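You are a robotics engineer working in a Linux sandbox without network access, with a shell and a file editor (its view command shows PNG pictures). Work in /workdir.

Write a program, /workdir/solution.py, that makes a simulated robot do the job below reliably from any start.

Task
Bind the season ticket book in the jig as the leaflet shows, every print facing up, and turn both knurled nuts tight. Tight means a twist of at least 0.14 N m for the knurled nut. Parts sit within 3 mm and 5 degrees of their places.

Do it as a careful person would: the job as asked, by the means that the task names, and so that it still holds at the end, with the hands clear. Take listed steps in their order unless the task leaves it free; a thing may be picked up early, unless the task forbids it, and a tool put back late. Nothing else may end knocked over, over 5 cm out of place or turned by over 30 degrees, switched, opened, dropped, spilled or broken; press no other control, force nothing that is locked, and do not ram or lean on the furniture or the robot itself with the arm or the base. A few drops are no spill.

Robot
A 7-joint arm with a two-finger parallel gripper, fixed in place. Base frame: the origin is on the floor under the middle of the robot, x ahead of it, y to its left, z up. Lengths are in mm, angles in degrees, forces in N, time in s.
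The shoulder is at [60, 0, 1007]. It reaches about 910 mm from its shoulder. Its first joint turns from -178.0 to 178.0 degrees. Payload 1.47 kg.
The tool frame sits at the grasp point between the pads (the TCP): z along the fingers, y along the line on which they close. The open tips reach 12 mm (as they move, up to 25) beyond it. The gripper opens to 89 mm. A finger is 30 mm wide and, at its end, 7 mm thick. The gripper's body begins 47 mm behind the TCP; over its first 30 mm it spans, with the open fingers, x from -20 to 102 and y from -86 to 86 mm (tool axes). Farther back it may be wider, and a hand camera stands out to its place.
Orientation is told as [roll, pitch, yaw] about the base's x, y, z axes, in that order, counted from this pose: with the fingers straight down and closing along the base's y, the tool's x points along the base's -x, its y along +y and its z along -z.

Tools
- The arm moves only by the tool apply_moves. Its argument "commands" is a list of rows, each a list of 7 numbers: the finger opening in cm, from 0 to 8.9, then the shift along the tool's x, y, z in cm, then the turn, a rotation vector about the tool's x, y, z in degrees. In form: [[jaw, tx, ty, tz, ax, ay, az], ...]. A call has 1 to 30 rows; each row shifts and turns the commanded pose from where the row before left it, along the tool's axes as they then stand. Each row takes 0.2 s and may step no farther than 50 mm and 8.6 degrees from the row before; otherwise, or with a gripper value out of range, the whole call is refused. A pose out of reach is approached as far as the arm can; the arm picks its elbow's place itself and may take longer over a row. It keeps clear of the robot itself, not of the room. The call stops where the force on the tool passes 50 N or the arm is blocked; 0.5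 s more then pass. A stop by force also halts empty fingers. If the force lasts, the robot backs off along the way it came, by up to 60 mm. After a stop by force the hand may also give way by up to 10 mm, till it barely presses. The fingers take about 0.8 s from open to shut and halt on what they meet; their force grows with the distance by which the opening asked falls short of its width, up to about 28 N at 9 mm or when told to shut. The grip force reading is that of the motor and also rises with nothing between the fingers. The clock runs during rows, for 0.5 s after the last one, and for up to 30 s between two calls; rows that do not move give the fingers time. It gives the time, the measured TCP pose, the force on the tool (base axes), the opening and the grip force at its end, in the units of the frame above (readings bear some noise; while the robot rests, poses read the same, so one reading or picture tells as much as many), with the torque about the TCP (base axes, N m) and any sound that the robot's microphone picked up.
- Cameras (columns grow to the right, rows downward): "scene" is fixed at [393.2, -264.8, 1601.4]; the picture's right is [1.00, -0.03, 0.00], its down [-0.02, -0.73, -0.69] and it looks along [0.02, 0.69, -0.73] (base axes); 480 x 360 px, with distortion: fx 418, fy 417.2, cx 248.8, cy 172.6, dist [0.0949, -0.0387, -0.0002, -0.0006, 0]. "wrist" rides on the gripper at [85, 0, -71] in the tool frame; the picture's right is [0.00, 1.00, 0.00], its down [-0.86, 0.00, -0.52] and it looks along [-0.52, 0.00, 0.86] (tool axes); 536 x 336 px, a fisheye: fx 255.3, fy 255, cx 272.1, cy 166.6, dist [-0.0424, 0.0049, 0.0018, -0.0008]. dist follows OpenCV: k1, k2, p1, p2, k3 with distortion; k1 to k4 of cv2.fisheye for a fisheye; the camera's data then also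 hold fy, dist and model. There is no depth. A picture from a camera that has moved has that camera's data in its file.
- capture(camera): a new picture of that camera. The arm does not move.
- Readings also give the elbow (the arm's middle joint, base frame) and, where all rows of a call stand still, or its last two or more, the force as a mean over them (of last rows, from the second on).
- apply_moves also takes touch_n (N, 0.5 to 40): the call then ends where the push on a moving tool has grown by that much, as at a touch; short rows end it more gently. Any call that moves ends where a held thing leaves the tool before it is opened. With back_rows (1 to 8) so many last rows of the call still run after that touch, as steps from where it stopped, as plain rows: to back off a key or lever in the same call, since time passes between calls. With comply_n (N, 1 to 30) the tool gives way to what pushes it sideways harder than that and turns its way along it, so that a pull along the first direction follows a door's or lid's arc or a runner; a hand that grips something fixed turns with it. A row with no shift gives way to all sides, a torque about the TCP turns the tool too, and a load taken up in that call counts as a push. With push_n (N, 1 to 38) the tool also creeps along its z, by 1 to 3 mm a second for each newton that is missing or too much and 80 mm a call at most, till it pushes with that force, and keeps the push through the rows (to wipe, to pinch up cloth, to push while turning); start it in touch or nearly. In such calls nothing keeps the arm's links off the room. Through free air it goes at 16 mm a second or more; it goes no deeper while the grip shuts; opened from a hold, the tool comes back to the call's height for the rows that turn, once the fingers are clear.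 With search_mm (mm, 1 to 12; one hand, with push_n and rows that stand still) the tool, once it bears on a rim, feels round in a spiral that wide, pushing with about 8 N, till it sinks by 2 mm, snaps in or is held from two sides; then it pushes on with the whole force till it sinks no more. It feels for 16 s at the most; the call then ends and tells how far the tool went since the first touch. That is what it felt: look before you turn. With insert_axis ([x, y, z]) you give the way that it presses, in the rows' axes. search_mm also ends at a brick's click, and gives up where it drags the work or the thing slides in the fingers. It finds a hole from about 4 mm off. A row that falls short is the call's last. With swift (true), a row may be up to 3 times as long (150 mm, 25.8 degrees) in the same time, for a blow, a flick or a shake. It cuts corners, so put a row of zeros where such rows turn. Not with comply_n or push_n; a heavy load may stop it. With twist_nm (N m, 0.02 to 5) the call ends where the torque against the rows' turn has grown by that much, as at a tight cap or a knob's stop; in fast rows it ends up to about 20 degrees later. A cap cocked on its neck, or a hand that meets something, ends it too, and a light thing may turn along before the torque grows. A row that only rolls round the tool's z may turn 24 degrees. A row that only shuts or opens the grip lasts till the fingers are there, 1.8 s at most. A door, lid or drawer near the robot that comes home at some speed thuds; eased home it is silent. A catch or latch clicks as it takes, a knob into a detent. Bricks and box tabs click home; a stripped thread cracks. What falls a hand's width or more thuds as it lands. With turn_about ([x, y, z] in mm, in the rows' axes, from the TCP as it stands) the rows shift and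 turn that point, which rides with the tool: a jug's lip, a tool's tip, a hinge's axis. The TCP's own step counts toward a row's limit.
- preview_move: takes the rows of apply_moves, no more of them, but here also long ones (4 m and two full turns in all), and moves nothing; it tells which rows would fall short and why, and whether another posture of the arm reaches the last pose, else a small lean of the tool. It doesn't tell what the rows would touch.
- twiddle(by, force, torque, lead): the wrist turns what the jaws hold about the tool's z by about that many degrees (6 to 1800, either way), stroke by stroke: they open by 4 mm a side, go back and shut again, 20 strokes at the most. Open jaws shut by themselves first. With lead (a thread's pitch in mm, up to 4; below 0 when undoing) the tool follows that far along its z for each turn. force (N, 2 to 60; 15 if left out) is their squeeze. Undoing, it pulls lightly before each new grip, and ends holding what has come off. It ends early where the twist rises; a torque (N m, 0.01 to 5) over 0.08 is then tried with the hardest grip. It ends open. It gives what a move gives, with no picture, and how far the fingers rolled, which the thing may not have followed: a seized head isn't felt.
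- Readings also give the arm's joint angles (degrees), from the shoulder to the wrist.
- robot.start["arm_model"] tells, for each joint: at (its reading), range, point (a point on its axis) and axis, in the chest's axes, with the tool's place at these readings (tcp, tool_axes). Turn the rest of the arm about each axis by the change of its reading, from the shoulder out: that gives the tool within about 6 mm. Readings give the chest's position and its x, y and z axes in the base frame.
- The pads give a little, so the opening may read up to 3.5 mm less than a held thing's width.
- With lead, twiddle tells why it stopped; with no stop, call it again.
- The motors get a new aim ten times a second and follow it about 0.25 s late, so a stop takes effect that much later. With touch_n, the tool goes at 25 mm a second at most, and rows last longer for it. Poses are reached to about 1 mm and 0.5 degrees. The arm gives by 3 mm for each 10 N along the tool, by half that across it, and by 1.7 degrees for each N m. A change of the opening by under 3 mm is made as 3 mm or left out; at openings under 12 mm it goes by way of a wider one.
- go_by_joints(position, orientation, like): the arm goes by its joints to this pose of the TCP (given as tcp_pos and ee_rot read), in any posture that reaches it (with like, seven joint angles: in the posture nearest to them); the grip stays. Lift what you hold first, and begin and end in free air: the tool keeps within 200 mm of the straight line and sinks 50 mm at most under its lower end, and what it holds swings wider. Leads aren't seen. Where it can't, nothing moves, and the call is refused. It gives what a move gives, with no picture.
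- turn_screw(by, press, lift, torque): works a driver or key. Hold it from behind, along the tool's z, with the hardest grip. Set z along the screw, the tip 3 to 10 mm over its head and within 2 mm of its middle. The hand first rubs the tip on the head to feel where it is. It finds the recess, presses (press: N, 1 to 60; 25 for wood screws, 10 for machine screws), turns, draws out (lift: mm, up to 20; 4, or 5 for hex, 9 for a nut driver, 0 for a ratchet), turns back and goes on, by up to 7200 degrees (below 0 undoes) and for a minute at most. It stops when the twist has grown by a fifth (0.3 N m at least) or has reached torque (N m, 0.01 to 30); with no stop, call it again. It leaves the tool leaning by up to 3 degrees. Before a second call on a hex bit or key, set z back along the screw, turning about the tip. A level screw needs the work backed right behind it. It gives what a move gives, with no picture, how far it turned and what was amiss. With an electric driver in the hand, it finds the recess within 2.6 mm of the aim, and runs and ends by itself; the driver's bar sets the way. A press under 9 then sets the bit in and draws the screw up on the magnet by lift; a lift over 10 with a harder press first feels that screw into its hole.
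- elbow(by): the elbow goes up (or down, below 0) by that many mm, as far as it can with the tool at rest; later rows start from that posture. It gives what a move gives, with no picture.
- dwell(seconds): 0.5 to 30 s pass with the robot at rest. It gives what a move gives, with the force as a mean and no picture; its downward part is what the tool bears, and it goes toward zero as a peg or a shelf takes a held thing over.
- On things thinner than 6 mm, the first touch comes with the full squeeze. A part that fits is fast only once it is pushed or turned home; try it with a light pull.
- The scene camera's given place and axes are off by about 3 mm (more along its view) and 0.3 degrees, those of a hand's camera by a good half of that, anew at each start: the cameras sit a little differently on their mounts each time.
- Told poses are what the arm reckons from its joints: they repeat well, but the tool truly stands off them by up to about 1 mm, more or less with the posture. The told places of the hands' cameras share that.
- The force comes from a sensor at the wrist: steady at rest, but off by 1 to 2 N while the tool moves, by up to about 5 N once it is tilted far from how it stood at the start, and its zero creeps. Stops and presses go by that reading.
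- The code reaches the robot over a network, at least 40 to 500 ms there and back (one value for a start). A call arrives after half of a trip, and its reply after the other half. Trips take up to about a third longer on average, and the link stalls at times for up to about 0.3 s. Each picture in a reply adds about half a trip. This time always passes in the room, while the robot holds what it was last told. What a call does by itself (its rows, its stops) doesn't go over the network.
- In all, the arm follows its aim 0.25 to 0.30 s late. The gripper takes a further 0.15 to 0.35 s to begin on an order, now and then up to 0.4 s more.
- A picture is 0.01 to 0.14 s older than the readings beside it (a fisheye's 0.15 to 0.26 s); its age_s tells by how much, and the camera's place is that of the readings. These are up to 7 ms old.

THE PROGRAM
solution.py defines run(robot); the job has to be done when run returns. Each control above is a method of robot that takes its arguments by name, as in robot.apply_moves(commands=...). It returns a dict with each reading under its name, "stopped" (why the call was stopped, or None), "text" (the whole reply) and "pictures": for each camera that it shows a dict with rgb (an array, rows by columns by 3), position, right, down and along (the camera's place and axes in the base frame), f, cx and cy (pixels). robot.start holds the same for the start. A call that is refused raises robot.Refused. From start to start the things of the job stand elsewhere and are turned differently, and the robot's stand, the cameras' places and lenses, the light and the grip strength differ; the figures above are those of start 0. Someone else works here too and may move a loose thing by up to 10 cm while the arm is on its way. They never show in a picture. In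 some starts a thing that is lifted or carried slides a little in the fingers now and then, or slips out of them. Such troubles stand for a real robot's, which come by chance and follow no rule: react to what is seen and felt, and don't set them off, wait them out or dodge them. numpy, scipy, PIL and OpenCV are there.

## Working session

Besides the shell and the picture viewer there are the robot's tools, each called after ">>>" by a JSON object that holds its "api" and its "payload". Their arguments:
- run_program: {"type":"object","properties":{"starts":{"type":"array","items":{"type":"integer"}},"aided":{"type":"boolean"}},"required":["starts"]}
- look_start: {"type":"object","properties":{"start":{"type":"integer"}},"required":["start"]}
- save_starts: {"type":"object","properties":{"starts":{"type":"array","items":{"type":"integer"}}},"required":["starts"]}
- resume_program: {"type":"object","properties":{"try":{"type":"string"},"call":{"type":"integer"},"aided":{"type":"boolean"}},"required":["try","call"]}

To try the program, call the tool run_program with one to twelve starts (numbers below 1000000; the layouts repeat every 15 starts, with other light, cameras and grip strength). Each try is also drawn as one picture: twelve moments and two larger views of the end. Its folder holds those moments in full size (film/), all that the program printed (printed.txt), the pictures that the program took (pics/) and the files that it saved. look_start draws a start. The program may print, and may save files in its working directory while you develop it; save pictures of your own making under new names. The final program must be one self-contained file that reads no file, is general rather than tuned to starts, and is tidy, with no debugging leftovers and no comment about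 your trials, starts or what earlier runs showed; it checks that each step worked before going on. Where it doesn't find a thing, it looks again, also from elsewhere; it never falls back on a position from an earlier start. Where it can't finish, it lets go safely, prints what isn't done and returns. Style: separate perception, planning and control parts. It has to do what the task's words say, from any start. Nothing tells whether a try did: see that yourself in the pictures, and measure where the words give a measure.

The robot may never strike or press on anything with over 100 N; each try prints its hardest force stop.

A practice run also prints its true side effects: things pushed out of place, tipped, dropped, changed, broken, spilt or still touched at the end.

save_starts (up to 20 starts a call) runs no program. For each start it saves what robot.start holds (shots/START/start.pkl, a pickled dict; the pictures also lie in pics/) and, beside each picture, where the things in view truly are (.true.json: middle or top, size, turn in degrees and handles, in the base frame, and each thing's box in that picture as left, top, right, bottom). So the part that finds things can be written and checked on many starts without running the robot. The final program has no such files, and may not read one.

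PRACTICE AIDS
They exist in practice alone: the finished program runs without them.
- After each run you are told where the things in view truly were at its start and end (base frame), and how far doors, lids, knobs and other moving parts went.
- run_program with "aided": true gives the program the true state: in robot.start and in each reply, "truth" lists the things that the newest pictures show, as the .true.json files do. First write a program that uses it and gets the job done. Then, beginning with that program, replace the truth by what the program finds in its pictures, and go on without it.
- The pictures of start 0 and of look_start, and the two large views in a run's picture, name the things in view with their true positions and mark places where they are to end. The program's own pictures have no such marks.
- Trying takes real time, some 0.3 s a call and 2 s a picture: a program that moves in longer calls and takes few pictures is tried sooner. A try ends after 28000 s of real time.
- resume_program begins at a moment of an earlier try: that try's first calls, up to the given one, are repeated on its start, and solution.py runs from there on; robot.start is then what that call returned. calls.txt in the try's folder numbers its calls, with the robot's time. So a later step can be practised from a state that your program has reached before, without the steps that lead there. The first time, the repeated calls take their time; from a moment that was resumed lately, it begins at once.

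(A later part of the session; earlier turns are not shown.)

```bash
cd /workdir; ls dev; cat dev/b.sh; cat dev/geo.py dev/parts.py dev/hand.py dev/view.py
```

```text
arm.py
b.sh
base.py
data.py
dbg.py
e1.py
e10.py
e11.py
e12.py
e13.py
e2.py
e3.py
e4.py
e5.py
e6.py
e7.py
e8.py
e9.py
find.py
fit.py
geo.py
hand.py
lib.py
parts.py
reach_test.py
shapes.py
show.py
t1.py
t10.py
t11.py
t12.py
t2.py
t3.py
t4.py
t5.py
t6.py
t7.py
t8.py
t9.py
view.py
cd /workdir/dev; cat geo.py parts.py hand.py view.py fit.py shapes.py arm.py dbg.py $1 > ../solution.py
"""Bind the season ticket book: back cover into the jig, the sheets and the strap onto its posts, two nuts on top.

The file has four parts: geometry, perception, planning and control. Lengths are in mm, angles in degrees, and a
pose is a 4 x 4 matrix. The frame of a sheet, a cover or the strap lies on its top face, midway between its holes
(or posts), with x along its length and y towards the bound edge.
"""
from collections import namedtuple

import cv2
import numpy as np
from scipy.spatial.transform import Rotation

# ---------------------------------------------------------------------------------------------------------------
# Geometry
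# ---------------------------------------------------------------------------------------------------------------

FINGERS_DOWN = np.diag([-1.0, 1.0, -1.0, 1.0])


def shift(x=0.0, y=0.0, z=0.0):
    pose = np.eye(4)
    pose[:3, 3] = x, y, z
    return pose


def turn(x=0.0, y=0.0, z=0.0):
    """Pose that turns by the given rotation vector."""
    pose = np.eye(4)
    pose[:3, :3] = Rotation.from_rotvec([x, y, z], degrees=True).as_matrix()
    return pose


def nudge(step):
    """Pose made of three shifts and a rotation vector."""
    return shift(*step[:3]) @ turn(*step[3:6])


def difference(a, b):
    """The step that leads from pose a to pose b, in the axes of a."""
    between = inverse(a) @ b
    return np.r_[between[:3, 3], Rotation.from_matrix(between[:3, :3]).as_rotvec(degrees=True)]


def inverse(pose):
    result = np.eye(4)
    result[:3, :3] = pose[:3, :3].T
    result[:3, 3] = -pose[:3, :3].T @ pose[:3, 3]
    return result


def transform(pose, points):
    return np.asarray(points, float) @ pose[:3, :3].T + pose[:3, 3]


def place(pose):
    return pose[:3, 3].copy()


def heading(pose):
    return float(np.degrees(np.arctan2(pose[1, 0], pose[0, 0])))


def slope(pose):
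    """Angle between the pose's z and the vertical."""
    return float(np.degrees(np.arccos(min(1.0, abs(pose[2, 2])))))


def level(pose):
    return shift(*place(pose)) @ turn(z=heading(pose))


def raised(pose, by):
    return shift(z=by) @ pose


def at_height(pose, z):
    return raised(pose, z - pose[2, 3])


def wrap(angle):
    return (angle + 180.0) % 360.0 - 180.0


def unit(vectors):
    return vectors / (np.linalg.norm(vectors, axis=-1, keepdims=True) + 1e-9)


# ---------------------------------------------------------------------------------------------------------------
# The kit and the hand
# ---------------------------------------------------------------------------------------------------------------

Part = namedtuple("Part", "name colour thickness printed length front back tab",
                  defaults=(False, 140.0, -42.0, 10.0, 0))

BRASS, RED = (165, 120, 35), (125, 38, 42)
BACK_COVER = Part("back cover", RED, 3.0)
STRAP = Part("binding strap", BRASS, 3.0, False, 132.0, -9.0, 9.0)
NUT = Part("knurled nut", BRASS, 11.0, False, 20.0, -10.0, 10.0)
SHEETS = (Part("green ticket pad", (130, 188, 152), 6.0, True),
          Part("orange ticket pad", (220, 153, 80), 6.0, True),
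          Part("blue ticket pad", (128, 175, 222), 6.0, True),
          Part("black divider", (34, 35, 39), 2.0, tab=1),
          Part("pink ticket pad", (223, 169, 188), 6.0, True),
          Part("yellow ticket pad", (222, 208, 108), 6.0, True),
          Part("purple ticket pad", (165, 134, 192), 6.0, True),
          Part("white divider", (225, 223, 222), 2.0, tab=-1),
          Part("front cover", RED, 3.0, True),
          STRAP)

POST_X, POST_RADIUS, POST_HEIGHT, THREAD_LENGTH, THREAD_PITCH = 45.0, 3.0, 56.5, 12.0, 1.0
HOLE_RADIUS, NUT_RADIUS, NUT_BORE = 3.6, 10.0, 3.4
TABLE, RIB_HEIGHT, JIG_FLOOR, JIG_WALL = 740.0, 15.0, 12.0, 7.0
SEAT = shift(y=16.0, z=BACK_COVER.thickness)


def width(part):
    return part.back - part.front


def middle(part):
    """From a part's frame to the middle of its top face."""
    return shift(y=(part.front + part.back) / 2)


def reversed_pose(part, pose):
    """The pose of a part that covers the same ground the other way round."""
    return pose @ middle(part) @ turn(z=180) @ inverse(middle(part))

SHOULDER = np.array([60.0, 0.0, 1007.0])
LENS_CIRCLE = 262.0
FULL_OPENING = 89.0


def tip_depth(opening):
    """How far the finger tips reach beyond the TCP."""
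    return float(np.interp(opening, [0, 12, 20, 30, 40, 52, 60, 70, 80, 89],
                           [24.5, 25.2, 25.2, 24.8, 24.0, 22.6, 21.1, 18.8, 15.8, 12.4]))


def hand_boxes(opening, pad=1.5):
    """Boxes in the tool frame that hold the fingers, their links and the palm."""
    half, tip = opening / 2, tip_depth(opening)
    boxes = [((-26, -54, -150), (26 + pad, 54, -46 + pad))]
    for inner, outer, top, bottom, width in ((half, half + 7, tip - 11, tip, 15), (half, half + 14, tip - 52, tip - 10, 16),
                                             (half - 3, half + 30, tip - 75, tip - 42, 16)):
        for side in (-1, 1):
            low, high = sorted((side * (inner - pad), side * (outer + pad)))
            boxes.append(((-width - pad, low, top), (width + pad, high, bottom + pad)))
    return boxes

# ---------------------------------------------------------------------------------------------------------------
# Perception
# ---------------------------------------------------------------------------------------------------------------


class View:
    """A picture together with the camera that took it."""

    def __init__(self, picture, tool=None, mount=None, opening=None):
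        self.image = np.asarray(picture["rgb"], np.float32)
        self.toned = tones(cv2.GaussianBlur(self.image, (0, 0), 0.6))
        self.pose = camera_pose(picture) if tool is None else tool @ mount
        self.focal = np.array([picture["f"], picture.get("fy", picture["f"])], float)
        self.centre = np.array([picture["cx"], picture["cy"]], float)
        self.dist = np.r_[np.asarray(picture.get("dist", []), float), np.zeros(5)][:5]
        self.fisheye = picture.get("model") == "fisheye"
        self.tool = tool
        self.opening = opening

    def project(self, points):
        q = transform(inverse(self.pose), points)
        k = self.dist
        if self.fisheye:
            radius = np.hypot(q[..., 0], q[..., 1]) + 1e-9
            t = np.arctan2(radius, q[..., 2])
            t2 = t * t
            flat = q[..., :2] * (t * (1 + t2 * (k[0] + t2 * (k[1] + t2 * (k[2] + t2 * k[3])))) / radius)[..., None]
        else:
            a, b = np.moveaxis(np.clip(q[..., :2] / np.maximum(q[..., 2:], 1.0), -1.2, 1.2), -1, 0)
            r2 = a * a + b * b
            gain = 1 + r2 * (k[0] + r2 * (k[1] + r2 * k[4]))
            flat = np.stack([a * gain + 2 * k[2] * a * b + k[3] * (r2 + 2 * a * a),
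                             b * gain + 2 * k[3] * a * b + k[2] * (r2 + 2 * b * b)], -1)
        return flat * self.focal + self.centre

    def sample(self, pixels):
        return look_up(self.image, pixels, cv2.INTER_CUBIC)

    def tones(self, pixels):
        return look_up(self.toned, pixels, cv2.INTER_LINEAR)

    def shows(self, points, margin=3):
        """Which points lie in the picture and are not hidden by the hand."""
        pixels = self.project(points)
        rows, columns = self.image.shape[:2]
        inside = ((pixels >= margin) & (pixels <= [columns - 1 - margin, rows - 1 - margin])).all(-1)
        if self.fisheye:
            inside &= np.linalg.norm(pixels - self.centre, axis=-1) < LENS_CIRCLE - margin
        if self.opening is not None:
            to_tool = inverse(self.tool)
            inside &= ~hidden(transform(to_tool, place(self.pose)), transform(to_tool, points), hand_boxes(self.opening))
        return inside

    def plan(self, pose, size, pitch):
        """The picture as it lies on the xy plane of a pose: colours, which cells show, and the cells' places."""
        xs, ys = (np.arange(-(n // 2), n // 2 + 1) * pitch for n in np.int32(np.array(size) / pitch))
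        points = transform(pose, np.stack(np.meshgrid(xs, ys, [0.0]), -1)[:, :, 0])
        return np.clip(self.sample(self.project(points)), 0, 255), self.shows(points), points


def look_up(image, pixels, interpolation):
    flat = np.asarray(pixels, np.float32).reshape(-1, pixels.shape[-2], 2)
    values = cv2.remap(image, flat, None, interpolation, borderMode=cv2.BORDER_REPLICATE)
    return values.reshape(pixels.shape[:-1] + (3,))


def tones(colours):
    """Colours on a scale on which steps between dark ones count for more."""
    return np.float32(np.sqrt(np.maximum(colours, 0) + 4.0) * 22.0)


def camera_pose(picture):
    left, _, right = np.linalg.svd(np.array([picture["right"], picture["down"], picture["along"]], float).T)
    pose = shift(*picture["position"])
    pose[:3, :3] = left @ right
    return pose


def hidden(eye, points, boxes):
    """Which points a set of axis-aligned boxes, each (low corner, high corner), hides from the eye."""
    ray = points - eye
    ray = np.where(np.abs(ray) < 1e-6, 1e-6, ray)
    result = np.zeros(points.shape[:-1], bool)
    for low, high in boxes:
        a, b = (np.array(low) - eye) / ray, (np.array(high) - eye) / ray
        enter, leave = np.minimum(a, b).max(-1), np.maximum(a, b).min(-1)
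        result |= (enter < leave) & (leave > 0) & (enter < 1)
    return result
```

```bash
cd /workdir; cat dev/fit.py dev/shapes.py dev/find.py
```

```text
SAMPLES = 5
Outline = namedtuple("Outline", "points along out depth")
Fit = namedtuple("Fit", "pose support score")


def edge(start, end, out, depth=0.0, length=12.0):
    """A straight edge in pieces of about the given length. Depth is that of a wall below it."""
    start, way = np.array(start, float), np.subtract(end, start)
    count = max(1, int(round(np.linalg.norm(way) / length)))
    points = start + np.linspace(0, 1, count * SAMPLES).reshape(count, SAMPLES, 1) * way
    return Outline(points, np.broadcast_to(unit(way), points.shape),
                   np.broadcast_to(unit(np.array(out, float)), points.shape), np.full(count, depth))


def straight(start, end, depth=0.0, length=12.0, trim=2.0):
    """The edge of a level face that lies to the left of the way from start to end, without its very corners."""
    along = unit(np.subtract(end, start))
    return edge(start + trim * along, end - trim * along, np.cross(along, [0, 0, 1.0]), depth, length)


def ring(centre, radius, depth=0.0, hole=False, count=8, about=None):
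    """A level circle, or the half of it that lies about a direction."""
    angles = (np.arange(count * SAMPLES).reshape(count, SAMPLES) + 0.5) * 2 * np.pi / (count * SAMPLES)
    if about is not None:
        angles = np.arctan2(about[1], about[0]) + (angles - np.pi) / 2
    radial = np.stack([np.cos(angles), np.sin(angles), 0 * angles], -1)
    return Outline(centre + radius * radial, np.cross([0, 0, 1.0], radial), -radial if hole else radial,
                   np.full(count, depth))


def joined(outlines):
    return Outline(*map(np.concatenate, zip(*outlines)))


def polygon(corners, **options):
    corners = [np.array([x, y, 0.0]) for x, y in corners]
    return joined(straight(a, b, **options) for a, b in zip(corners, corners[1:] + corners[:1]))


def in_picture(view, pose, outline):
    """An outline's pixels, its outward normals there, and how many pixels wide the wall below each piece shows."""
    pixels, along, out, foot = (view.project(transform(pose, outline.points + step)) for step in
                                (0, 0.1 * outline.along, 0.1 * outline.out, -outline.depth[:, None, None] * [0, 0, 1]))
    normals = unit((along - pixels)[..., ::-1] * [1, -1])
    normals *= np.sign((normals * (out - pixels)).sum(-1, keepdims=True))
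    return pixels, normals, np.maximum(((foot - pixels) * normals).sum(-1).mean(1), 0)


def trace(view, pose, shape):
    """The pieces of a shape's outline that a view shows: their pixels, normals and vagueness, how the pixels move
    with each freedom of the pose, and the share of the outline that they are. A wide wall shows its foot as well."""
    outline = shape(transform(inverse(pose), place(view.pose)))
    wall = in_picture(view, pose, outline)[2]
    wide, drop = wall > 3, outline.depth[:, None, None] * [0, 0, 1]
    tops = outline._replace(points=outline.points - 0.5 * drop * ((wall > 0) & ~wide)[:, None, None])
    feet = outline._replace(points=outline.points - drop)
    outline = joined([tops, Outline(*(a[wide] for a in feet))])
    vague = np.r_[np.where(wide, 1.0, wall), np.ones(wide.sum())]
    pixels, normals, _ = in_picture(view, pose, outline)
    rates = np.stack([view.project(transform(pose @ nudge(step), outline.points)) - pixels
                      for step in 0.01 * np.eye(6)], -1) / 0.01
    shown = view.shows(transform(pose, outline.points)).all(1)
    return pixels[shown], normals[shown], vague[shown], rates[shown], shown.mean()


def contrast(view, pixels, normals, span):
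    """How well the colours on the two sides of outline points differ, from 0 to 1."""
    rise = np.linalg.norm(view.tones(pixels + span * normals) - view.tones(pixels - span * normals), axis=-1)
    return (rise / (rise + 30.0)).mean(-1)


def roam(view, pose, shape, slack, random):
    """Draw ever closer clouds of poses, and give the one whose outline lies best on edges."""
    spread = np.diag(np.square(slack))
    for _ in range(8):
        pixels, normals, _, rates, share = trace(view, pose, shape)
        if share < 0.2:
            break
        pixels, normals, rates = (a[:, 1::2].reshape(-1, *a.shape[2:]) for a in (pixels, normals, rates))
        steps = random.multivariate_normal(np.zeros(6), spread, 400)
        moves = np.einsum("pij,sj->spi", rates, steps)
        span = np.clip(0.5 * (moves * normals).sum(-1).std(), 1.0, 6.0)
        best = steps[np.argsort(-contrast(view, pixels + moves, normals, span))[:25]]
        pose, spread = pose @ nudge(best.mean(0)), 0.8 * np.cov(best.T) + 0.2 * spread
    return pose


def find_edges(view, pixels, normals, reach):
    """For each piece of an outline: how far outward (in pixels) an edge lies, and how strong it is."""
    offsets = np.arange(-reach - 1.0, reach + 1.01, 0.25)
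    profile = view.sample(pixels[:, :, None] + offsets[:, None] * normals[:, :, None]).mean(1)
    rise = np.linalg.norm(profile[:, 6:] - profile[:, :-6], axis=-1)
    offsets = offsets[3:-3]
    peaks = (rise[:, 1:-1] >= rise[:, 2:]) & (rise[:, 1:-1] > rise[:, :-2])
    best = (peaks * rise[:, 1:-1] / (1 + (offsets[1:-1] / reach) ** 2)).argmax(1) + 1
    before, height, after = (rise[np.arange(len(rise)), best + i] for i in (-1, 0, 1))
    fine = np.clip(0.125 * (after - before) / np.maximum(2 * height - before - after, 1e-6), -0.25, 0.25)
    return offsets[best] + fine, height * peaks.any(1)


def refine(view, pose, shape, expected, slack):
    """Pull a shape onto the nearest edges. A seventh unknown takes up the spread of bright areas into dark ones."""
    slack, bias = np.r_[slack, 0.25], 0.0
    for reach in (3.0, 2.0, 1.5):
        pixels, normals, vague, rates, share = trace(view, pose, shape)
        if share < 0.2:
            return Fit(pose, 0.0, 0.0)
        offsets, strength = find_edges(view, pixels, normals, reach)
        weights = (strength > 6) / (0.12 + 4.0 / np.maximum(strength, 1.0) + 0.3 * vague)
        across = np.c_[np.einsum("spij,spi->sj", rates, normals) / SAMPLES, np.ones(len(offsets))]
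        step = robust_step(across, offsets - bias, weights, np.r_[difference(expected, pose), bias], slack, reach)
        misses = offsets - bias - across @ step
        pose, bias = pose @ nudge(step), bias + step[6]
    support = np.mean((weights > 0) & (np.abs(misses) < 0.6 + 0.3 * vague)) * min(1.0, 2 * share)
    sharpness = contrast(view, pixels + rates @ step[:6], normals, 1.0).mean()
    return Fit(pose, support, support + sharpness - 0.002 * np.sum((difference(expected, pose) / slack[:6]) ** 2))


def robust_step(rates, gaps, weights, drift, slack, reach):
    """Least squares step that closes the gaps and gives little weight to those which disagree with the rest."""
    step = np.zeros(rates.shape[1])
    for tolerance in np.geomspace(reach, max(0.4, reach / 5), 6):
        share = weights ** 2 / (1 + ((gaps - rates @ step) / tolerance) ** 2) ** 2
        step = np.linalg.solve(rates.T * share @ rates + np.diag(slack ** -2.0),
                               rates.T * share @ gaps - drift / slack ** 2)
    return step


def fit(view, expected, shape, slack, tries=4):
    """The best fit of a shape to a view. Slack tells how far each of the six freedoms may be off what is expected."""
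    random = np.random.default_rng(int(view.image.sum()))
    starts = [expected] + [roam(view, expected, shape, slack, random) for _ in range(tries)]
    return max((refine(view, start, shape, expected, slack) for start in starts), key=lambda f: f.score)


def face_outline(part):
    x, front, back = part.length / 2, part.front, part.back
    tab = [(part.tab * a, front - b) for a, b in ((25, 0), (25, 7), (65, 7), (65, 0))][::part.tab] if part.tab else []
    return polygon([(-x, front), *tab, (x, front), (x, back), (-x, back)], depth=part.thickness)


def flanks(eye, axis, radius, low, high):
    """The two upright lines that bound a cylinder as seen from the eye."""
    across = np.cross(unit((axis - eye) * [1, 1, 0]), [0, 0, 1.0])
    return joined(edge(axis + out * radius + [0, 0, low], axis + out * radius + [0, 0, high], out, length=5.0)
                  for out in (across, -across))


def post_outline(eye, x):
    """The sides of a post's thread and the far rim of its tip."""
    foot, top = np.array([x, 0, 0]), POST_HEIGHT - 0.7
    return joined([flanks(eye, foot, POST_RADIUS, top - 15.0, top),
                   ring(foot + [0, 0, top], POST_RADIUS, count=4, about=foot - eye)])


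def shape_of(part, threaded=False):
    """A part's shape: a function that gives its outline as seen from an eye. Posts hide a threaded sheet's holes."""
    if part is NUT:
        rings = [ring((0, 0, 0), NUT_RADIUS, NUT.thickness, count=12), ring((0, 0, 0), NUT_BORE, hole=True)]
        return lambda eye: joined([*rings, flanks(eye, np.zeros(3), NUT_RADIUS, 1.0 - NUT.thickness, -1.0)])
    face = face_outline(part)
    if part is BACK_COVER:
        return lambda eye: joined([face, post_outline(eye, -POST_X), post_outline(eye, POST_X)])
    outline = joined([face] + [ring((x, 0, 0), HOLE_RADIUS, hole=True) for x in (-POST_X, POST_X) if not threaded])
    return lambda eye: outline


def jig_shape(eye=None):
    """The label and the outer edges of the walls and the base. The frame lies in the middle of the pocket's floor."""
    label = polygon([(-30, 30), (30, 30), (30, 40), (-30, 40)], trim=1.0)
    ends = [edge((x, 31, 0), (x, 39, 0), (x, 0, 0), length=3.0) for x in (-30, 30)]
    base = polygon([(-94.7, -41.7), (94.7, -41.7), (94.7, 41.7), (-94.7, 41.7)], depth=JIG_FLOOR, length=20.0)
    walls = []
    for side in (-1, 1):
        corners = [(side * x, side * y, JIG_WALL)
                   for x, y in ((40, -28), (40, -34.7), (82.7, -34.7), (82.7, 34.7), (40, 34.7), (40, 28))]
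        walls += [straight(a, b, trim=1.0) for a, b in zip(corners, corners[1:])]
    return joined([label, *ends, base, *walls])


def finger_shape(opening):
    """The edges of the wide open fingers that the hand's camera sees against the background, in the tool frame."""
    edges = []
    for side in (-1, 1):
        y = side * (opening / 2 + np.array([7.6, 8.45, 0.75, 0.2, 3.5, 6.0]))
        edges += [edge((15, y[0], -2), (15, y[0], 8), (0, side, 0), length=5.0),
                  edge((15, y[1], -22), (15, y[1], -8), (0, side, 0), length=5.0),
                  edge((-12, y[2], 11), (11, y[2], 11), (0, -side, 0), length=5.0),
                  edge((-14, y[3], -14), (-14, y[3], 8), (0, -side, 0), length=5.0),
                  edge((15, y[4], 10.1), (15, y[5], 10.1), (0, 0, 1))]
    outline = joined(edges)
    return lambda eye: outline


def colour_misfit(seen, colour):
    """How badly colours fit a part's colour, under unknown exposure and with channels that may be burnt out."""
    gap = np.log((np.clip(seen, 0, 255) + 15.0) / (np.array(colour) + 15.0))
    valid = seen < 250
    count = valid.sum(-1, keepdims=True)
    gain = np.where(count > 0, (gap * valid).sum(-1, keepdims=True) / np.maximum(count, 1), gap.max(-1, keepdims=True))
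    rest = np.where(valid, gap - gain, np.maximum(gap - gain, 0))
    vivid = np.log(max(colour) + 15.0) - np.log(min(colour) + 15.0)
    return (rest ** 2).sum(-1) / (0.09 + 0.11 * vivid) ** 2 + (gain[..., 0] / 0.55) ** 2


def likeness(seen, colour):
    return 1 / (1 + (colour_misfit(seen, colour) / 3.0) ** 2)


def edge_field(colours, shown):
    """Strength and direction of the edges in a plan, as the cosine and sine of the doubled angle."""
    gx, gy = (cv2.Sobel(tones(colours), cv2.CV_32F, *order, scale=0.25) for order in ((1, 0), (0, 1)))
    xx, xy, yy = (gx * gx).sum(-1), (gx * gy).sum(-1), (gy * gy).sum(-1)
    size = np.sqrt(xx + yy)
    weight = cv2.erode(np.float32(shown), np.ones((3, 3))) / ((size + 1.0) * (size + 25.0))
    return [(xx - yy) * weight, 2 * xy * weight]


def detect(view, outline, height, headings, colour=None, count=3, pitch=2.5):
    """Level poses at a height whose outline best matches the edges and the colour in a hand camera's view."""
    span = 2.0 * (view.pose[2, 3] - height) + 200.0
    colours, shown, points = view.plan(at_height(level(view.pose), height), (span, span * 0.8), pitch)
    fields = edge_field(colours, shown) + ([likeness(colours, colour) * shown] if colour else [])
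    fields = [cv2.GaussianBlur(np.float32(field), (0, 0), 0.8) for field in fields]
    flat, out = outline.points.reshape(-1, 3), outline.out.reshape(-1, 3)
    half = int((np.linalg.norm(flat, axis=1).max() + 5.0) / pitch) + 1
    scores = []
    for angle in headings:
        doubled = 2 * (np.arctan2(out[:, 1], out[:, 0]) + np.radians(angle))
        kernels = np.zeros((3, 2 * half + 1, 2 * half + 1), np.float32)
        for layer, offset, value in ((0, 0, np.cos(doubled)), (1, 0, np.sin(doubled)), (2, -4, 1.0), (2, 5, -1.0)):
            cells = np.int32(np.round(transform(turn(z=angle), flat + offset * out) / pitch)) + half
            np.add.at(kernels[layer], (cells[:, 1], cells[:, 0]), value / len(flat))
        scores.append(sum(cv2.filter2D(f, -1, k, borderType=cv2.BORDER_CONSTANT) for f, k in zip(fields, kernels)))
    best, which = np.max(scores, 0), np.argmax(scores, 0)
    peaks = sorted(zip(*np.nonzero((best >= cv2.dilate(best, np.ones((9, 9)))) & (best > 0.2))), key=lambda c: -best[c])
    detect.best=[best[c] for c in peaks]
    return [shift(*points[cell]) @ turn(z=heading(view.pose) + headings[which[cell]]) for cell in peaks[:count]]


def rectangle(part):
    x, y = part.length / 2, width(part) / 2
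    return polygon([(-x, -y), (x, -y), (x, y), (-x, y)], length=10.0)
```

```bash
cd /workdir; cat dev/arm.py dev/dbg.py dev/e11.py dev/e13.py dev/lib.py dev/data.py
```

```text
# ---------------------------------------------------------------------------------------------------------------
# Control
# ---------------------------------------------------------------------------------------------------------------


class Arm:
    """Moves the tool to poses of the base frame and keeps track of the pose last commanded."""

    def __init__(self, robot):
        self.robot = robot
        self.read(robot.start)
        self.mount = inverse(self.pose) @ camera_pose(robot.start["pictures"]["wrist"])
        self.aim = self.pose
        self.jaw = FULL_OPENING

    def read(self, reply):
        self.pose = shift(*reply["tcp_pos"])
        self.pose[:3, :3] = Rotation.from_euler("xyz", reply["ee_rot"], degrees=True).as_matrix()
        self.pose = self.pose @ FINGERS_DOWN
        self.force = np.array(reply["wrist_force"], float)
        self.moment = np.array(reply["moment"], float)
        self.opening = float(reply["grip_width"])
        self.squeeze = float(reply["gripper_force"])
        self.joints = np.array(reply["joint angles"], float)
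        self.stopped = reply["stopped"]
        self.text = reply["text"]

    def look(self):
        picture = self.robot.capture(camera="wrist")["pictures"]["wrist"]
        return View(picture, self.pose, self.mount, self.opening)

    def overview(self):
        return View(self.robot.capture(camera="scene")["pictures"]["scene"])

    def follow(self, path, rest=1, **options):
        """Run through closely spaced poses. Returns whether the tool got to the last one."""
        path = list(path) + [path[-1]] * rest
        for first in range(0, len(path), 30):
            poses = [self.aim] + path[first:first + 30]
            steps = [difference(a, b) for a, b in zip(poses, poses[1:])]
            rows = [[self.jaw / 10, *(step[:3] / 10).tolist(), *step[3:].tolist()] for step in steps]
            self.read(self.robot.apply_moves(commands=rows, **options))
            if self.stopped:
                self.aim = self.pose if "now the measured" in self.stopped else nearest_on(poses, self.pose)
                return False
            self.aim = poses[-1]
        return True

    def move(self, target, step=40.0, rest=1, **options):
        return self.follow(line(self.aim, target, step), rest, **options)

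    def grip(self, jaw):
        self.jaw = float(jaw)
        return self.follow([self.aim], rest=1)

    def reposture(self, target):
        """Go to a pose in the plain posture: elbow up, the arm in one upright plane."""
        spin = wrist_spin(target)
        like = [bearing(target), 10.0, 0.0, 100.0, 0.0, 70.0, spin]
        angles = Rotation.from_matrix((target @ FINGERS_DOWN)[:3, :3]).as_euler("xyz", degrees=True)
        self.read(self.robot.go_by_joints(position=place(target).tolist(), orientation=angles.tolist(), like=like))
        self.aim = self.pose if self.stopped else target


def line(start, end, step):
    """Poses along the straight way from start to end, at most a step apart."""
    rotation = difference(start, end)[3:]
    way = place(end) - place(start)
    count = int(max(1, np.ceil(np.linalg.norm(way) / step), np.ceil(np.linalg.norm(rotation) / 8.0)))
    return [shift(*way * t) @ start @ turn(*rotation * t) for t in np.arange(1, count + 1) / count]


def nearest_on(path, pose):
    """The pose on a path that lies nearest to the given one."""
    fine = [path[0]] + [p for a, b in zip(path, path[1:]) for p in line(a, b, max(0.1, np.linalg.norm(place(b) - place(a)) / 40))]
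    return min(fine, key=lambda p: np.linalg.norm(difference(p, pose)))


def bearing(pose):
    return float(np.degrees(np.arctan2(pose[1, 3] - SHOULDER[1], pose[0, 3] - SHOULDER[0])))


def wrist_spin(pose):
    """About the angle of the last joint at a tool pose."""
    return wrap(bearing(pose) - heading(pose))


def stretch(pose):
    """Distance from the shoulder to the wrist that a tool pose asks for."""
    flange = place(pose) - 247.0 * pose[:3, 2] - SHOULDER
    along = flange @ pose[:3, 2]
    return float(np.hypot(along, np.sqrt(flange @ flange - along ** 2) - 76.0))


def swing(start, end, step=45.0):
    """Poses from start to end, turning the wrist the way that its range allows."""
    spin = wrist_spin(start), wrist_spin(end)
    yaw = bearing(start) - spin[0], bearing(start) + wrap(bearing(end) - bearing(start)) - spin[1]
    lean = [difference(turn(z=y) @ turn(x=180), shift(*-place(p)) @ p)[3:] for y, p in zip(yaw, (start, end))]
    way = place(end) - place(start)
    count = int(max(1, np.ceil(np.linalg.norm(way) / step),
                    np.ceil(np.hypot(yaw[1] - yaw[0], np.linalg.norm(lean[1] - lean[0])) / 7.5)))
    return [shift(*place(start) + way * t) @ turn(z=yaw[0] + (yaw[1] - yaw[0]) * t) @ turn(x=180)
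            @ turn(*lean[0] + (lean[1] - lean[0]) * t) for t in np.arange(1, count + 1) / count]

import pickle
np.set_printoptions(precision=2,suppress=True,linewidth=170)
def say(a,tag=''):
    e=difference(a.aim,a.pose)
    print(tag,'p',np.round(place(a.pose),1),'err',np.round(e,2),'F',a.force,'M',a.moment,'w',a.opening,a.squeeze,'J',a.joints,(a.stopped or '')[:70],a.text.split('\n')[0])
def snap(a,name):
    rep=a.robot.capture(camera='wrist')
    d=dict(pic=rep['pictures']['wrist'],tool=a.pose,opening=a.opening,truth=rep.get('truth'),mount=a.mount)
    pickle.dump(d,open(name+'.pkl','wb'))
    a.truth=rep.get('truth')
    return View(d['pic'],a.pose,a.mount,a.opening)
def true_pose(t):
    s=t['size']; P=shift(*t['centre'])@turn(z=t['yaw'])
    if 'nut' in t['name']: return P@shift(z=5.5)
    if 'back' in t['name']: return P@shift(y=16,z=-26.5)
    if 'strap' in t['name']: return P@shift(z=1.5)
    return P@shift(y=s[1]/2-10,z=s[2]/2)
def calibrate(a):
    v=snap(a,'cal'); v.opening=None
    f=fit(v,a.pose,finger_shape(a.opening),[2,2,2,.01,.01,.01],(9,6,4,2,1.5))
    print('cal',difference(a.pose,f.pose)[:3],f.support)
    a.mount=inverse(f.pose)@v.pose
def tool_in(part,side,offset,lean,overhang=6.0):
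    width=part.back-part.front
    return (shift(y=(part.front+part.back)/2,z=-part.thickness-overhang+ 7.5*np.sin(np.radians(lean)))@turn(z=side)@FINGERS_DOWN@shift(x=-offset)@turn(y=lean)@shift(z=-tip_depth(width-2)))
class Job:
    def __init__(s,robot):
        s.a=Arm(robot); s.n=0
        s.T={t['name']:t for t in robot.start['truth']}
        s.nuts=[t for t in robot.start['truth'] if 'nut' in t['name']]
    def look(s,name):
        s.n+=1; return snap(s.a,f'{s.n:03d}_{name}')
    def travel(s,G,z=880,rest=2):
        a=s.a
        A=at_height(a.aim,max(z,a.aim[2,3])); B=at_height(G,max(z,G[2,3]))
        a.follow(line(a.aim,A,45)+swing(A,B)+line(B,G,30),rest=rest)
    def settle(s,G,tol=0.25,n=3):
        a=s.a; a.move(G,step=15)
        for i in range(n):
            e=difference(a.pose,G)
            if np.hypot(e[0],e[1])<tol and abs(e[5])<0.2: break
            a.move(a.aim@nudge(e*0.9))
        print('   settle',i,difference(a.pose,G))
    def cover(s):
        a=s.a; P=true_pose(s.T['back cover'])
        def G(P): return P@shift(x=45,z=POST_HEIGHT-8)@FINGERS_DOWN
        a.jaw=40
        s.travel(raised(G(P),58)); v=s.look('cover')
        f=fit(v,scan(v,P,cover_shape,6,4),cover_shape,[3,3,3,5,5,3],(8,6,4,3,2,1.5)); P=f.pose; print('cover',f.support,slope(P))
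        a.move(G(P)@shift(z=-40)); a.move(G(P),step=6,touch_n=3); say(a,'at post'); a.grip(0); say(a,'grip')
        H=inverse(a.pose)@P
        a.move(raised(a.aim,40),step=15,rest=2); v=s.look('cover_held')
        f=fit(v,a.pose@H,cover_shape,[3,3,3,3,3,3],(8,6,4,3,2,1.5)); print('held',difference(a.pose@H,f.pose),f.support); H=inverse(a.pose)@f.pose
        seat=s.J@SEAT
        s.travel(raised(seat@inverse(H),14),z=860); v=s.look('cover_over')
        f=fit(v,a.pose@H,cover_shape,[1,1,1,1,1,1],(3,2,1.5)); print('held',difference(a.pose@H,f.pose),f.support); H=inverse(a.pose)@f.pose
        s.settle(raised(seat@inverse(H),10))
        a.move(raised(a.aim,-13),step=1.5,touch_n=3); say(a,'down'); print('cover is at',difference(seat,a.pose@H))
        a.grip(30); a.move(raised(a.aim,50),rest=2); v=s.look('cover_in')
        f=fit(v,seat,cover_shape,[2,2,2,2,2,2],(5,3,2,1.5)); print('seated',difference(seat,f.pose),f.support)
        print([t for t in a.truth if 'back' in t['name']])
        s.posts=seat
    def see_posts(s,v,stack):
        sh=posts_shape(stack)
        f=fit(v,scan(v,s.J@SEAT,sh,2.5,1,.5),sh,[1,1,.5,.01,.01,1],(2,1.5,1.25)); print('   posts',difference(s.J@SEAT,f.pose),round(f.support,2),round(fit.last['bias'],2))
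        return f.pose
    def sheet(s,part,stack):
        a=s.a; P=true_pose(s.T[part.name]); shape=sheet_shape(part); width=part.back-part.front
        best=None
        for off,lean in ((0,0),(0,4),(0,8),(49,8),(49,15),(49,22),(49,30)):
            for side in (0,180):
                g=tool_in(part,side,off,lean)
                if best is None and max(stretch(P@g),stretch(raised(P@g,60)))<642 and abs(wrist_spin(P@g))<155: best=g; print(part.name,side,off,lean)
        g=best; a.jaw=width+12
        s.travel(raised(P@g,45)); v=s.look(part.name.split()[0])
        f=fit(v,scan(v,P,shape,5,3),shape,[3,3,1,1,1,3]); print('   seen',difference(P,f.pose),f.support); P=level(f.pose)
        a.move(raised(P@g,20)); a.move(P@g,step=4,touch_n=3); 
        if a.stopped: say(a,'   !!')
        a.grip(0); print('   grip',a.opening,a.squeeze,a.force)
        H=inverse(a.pose)@P
        a.move(raised(a.aim,30),step=15,rest=2); v=s.look('held')
        f=fit(v,a.pose@H,shape,[2,2,2,2,2,2],(3,2,1.5)); print('   held',difference(a.pose@H,f.pose),round(f.support,2)); H=inverse(a.pose)@f.pose
        top=POST_HEIGHT+part.thickness
        s.travel(s.posts@shift(y=-50,z=top+4)@inverse(H),z=840)
        for y in (-50,-35,-22):
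            a.move(s.posts@shift(y=y,z=top+4)@inverse(H),step=15,rest=2); v=s.look('beside%d'%y)
            if a.opening<width-4: print('LOST'); return False
            f=fit(v,a.pose@H,shape,[1,1,1,1,1,1],(3,2,1.5)); print('   held',difference(a.pose@H,f.pose),round(f.support,2)); H=inverse(a.pose)@f.pose
            q=s.see_posts(v,stack)
            if y==-35: s.posts=q
        for k,(dx,dy) in enumerate([(0,0),(1,0),(-1,0),(0,1),(0,-1)]):
            s.settle(s.posts@shift(dx,dy,top+3)@inverse(H))
            s.look('over')
            ok=a.move(raised(a.aim,-8),step=1.2,touch_n=2); print('   try',k,ok,difference(s.posts@shift(z=top),a.pose@H),a.force,a.moment)
            if ok: break
        else: raise RuntimeError('no')
        ok=a.move(raised(a.aim,stack-POST_HEIGHT+5+7.5),step=4,touch_n=4); print('   down',ok,difference(s.posts@shift(z=stack+part.thickness),a.pose@H),a.force,a.opening)
        a.grip(width+10)
        a.move(s.posts@shift(z=top+12)@inverse(H),step=20,rest=2); v=s.look('placed')
        want=s.posts@shift(z=stack+part.thickness)
        f=fit(v,want,shape,[2,2,5,3,3,2],(6,4,3,2,1.5)); print('   placed',difference(want,f.pose),round(f.support,2))
        s.see_posts(v,stack+part.thickness)
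        return True
def run(robot):
    j=Job(robot); a=j.a
    J=shift(392,540,752)@turn(z=-45)@shift(3.5,1,0)@turn(z=.4)
    home=shift(*SHOULDER)@turn(z=bearing(J))@shift(x=380,z=0)@turn(z=90)@turn(x=180)
    a.reposture(home)
    j.travel(J@shift(20,0,80)@FINGERS_DOWN); calibrate(a)
    v=j.look('jig'); j.J=fit(v,scan(v,J,jig_shape,4,2),jig_shape,[3,3,2,.01,.01,2],(3,2,1.5)).pose; print('jig',difference(J,j.J))
    j.cover()
    stack=0
    for part in SHEETS:
        if j.sheet(part,stack): stack+=part.thickness
    j.travel(raised(a.aim,60))
def run(robot):
    a=Arm(robot)
    p=robot.start['pictures']['scene']; o=np.array(p['position']); d=np.array(p['along']); hit=o+d*(750-o[2])/d[2]
    b=bearing(shift(*hit))
    def vp(b,r=550,z=1045,t=30): return shift(*SHOULDER[:2],0)@turn(z=b)@shift(x=r,z=z)@turn(x=180)@turn(y=t)
    a.reposture(vp(b-32,r=450,z=1060,t=0))
    for i,db in enumerate((-32,0,32)):
        a.follow(swing(a.aim,vp(b+db)),rest=2); snap(a,f's{i}'); say(a)
        if i==1:
            r=robot.capture(camera='scene'); pickle.dump(dict(pic=r['pictures']['scene'],truth=r['truth']),open('scene.pkl','wb'))
import sys,pickle,os,json
D="/workdir/dev"
for _n in os.environ.get('PARTS','geo parts hand view fit shapes').split(): exec(compile(open(f'{D}/{_n}.py').read(),f'{D}/{_n}.py','exec'))
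def loadv(f,mount=None):
    d=pickle.load(open(f,'rb'))
    if 'pic' in d: v=View(d['pic'],d['tool'],d['mount'] if mount is None else mount,d['opening'])
    else:
        T=shift(*d['p']); T[:3,:3]=d['R']; v=View(d['pictures']['wrist'],T,mount,d.get('w',89))
    v.truth=d.get('truth'); v.name=os.path.basename(f)[:-4]; v.d=d
    return v
def draw(v,items,scale=3,crop=True,pad=25):
    im=cv2.resize(np.uint8(v.image[...,::-1]),None,fx=scale,fy=scale,interpolation=cv2.INTER_CUBIC)
    allp=[]
    for pose,o in items:
        P=transform(pose,o.points); uv=v.project(P); sh=v.shows(P)
        for q,s in zip(uv.reshape(-1,2),sh.ravel()):
            c=(q+.5)*scale-.5
            if np.abs(c).max()<5000: cv2.circle(im,(int(round(c[0])),int(round(c[1]))),1 if scale>3 else 0,(255,0,255) if s else (255,255,0),-1); allp.append(c)
    if crop and allp:
        a=np.array(allp); lo=np.maximum(a.min(0)-pad*scale,0).astype(int); hi=(a.max(0)+pad*scale).astype(int)
        im=im[lo[1]:hi[1],lo[0]:hi[0]]
    return im
def tile(out,ims,cols):
    ims=[i for i in ims if i.size]
    h=max(i.shape[0] for i in ims); w=max(i.shape[1] for i in ims)
    ims=[cv2.copyMakeBorder(i,0,h-i.shape[0],0,w-i.shape[1],cv2.BORDER_CONSTANT) for i in ims]
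    while len(ims)%cols: ims.append(ims[0]*0)
    cv2.imwrite(out,np.vstack([np.hstack(ims[i:i+cols]) for i in range(0,len(ims),cols)]))
np.set_printoptions(precision=2,suppress=True,linewidth=170)
exec(open('/workdir/dev/lib.py').read())
import glob
def true_pose(t):
    s=t['size']; P=shift(*t['centre'])@turn(z=t['yaw'])
    if 'nut' in t['name']: return P@shift(z=5.5)
    if 'back' in t['name']: return P@shift(y=16,z=-26.5)
    if 'strap' in t['name']: return P@shift(z=1.5)
    return P@shift(y=s[1]/2-10,z=s[2]/2)
def things(s):
    T=[]
    for k in range(s%15,75,15):
      for c in ('scene','wrist'):
        for t in json.load(open(f'/workdir/shots/{k}/pics/000_{c}.true.json'))['things']:
            if not any(u['name']==t['name'] and np.allclose(u['centre'],t['centre'],atol=12) for u in T): T.append(t)
    return T
def start_views(s):
    d=pickle.load(open(f'/workdir/shots/{s}/start.pkl','rb'))
    T=shift(*d['tcp_pos']); T[:3,:3]=Rotation.from_euler('xyz',d['ee_rot'],degrees=True).as_matrix(); T=T@FINGERS_DOWN
    w=d['pictures']['wrist']
    return View(d['pictures']['scene']),View(w,T,inverse(T)@camera_pose(w),89)
def survey_views(s):
    R=glob.glob(f'/workdir/runs/021_start{s}')[0]
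    return [loadv(f'{R}/s{i}.pkl') for i in range(3)],View(pickle.load(open(f'{R}/scene.pkl','rb'))['pic'])
```

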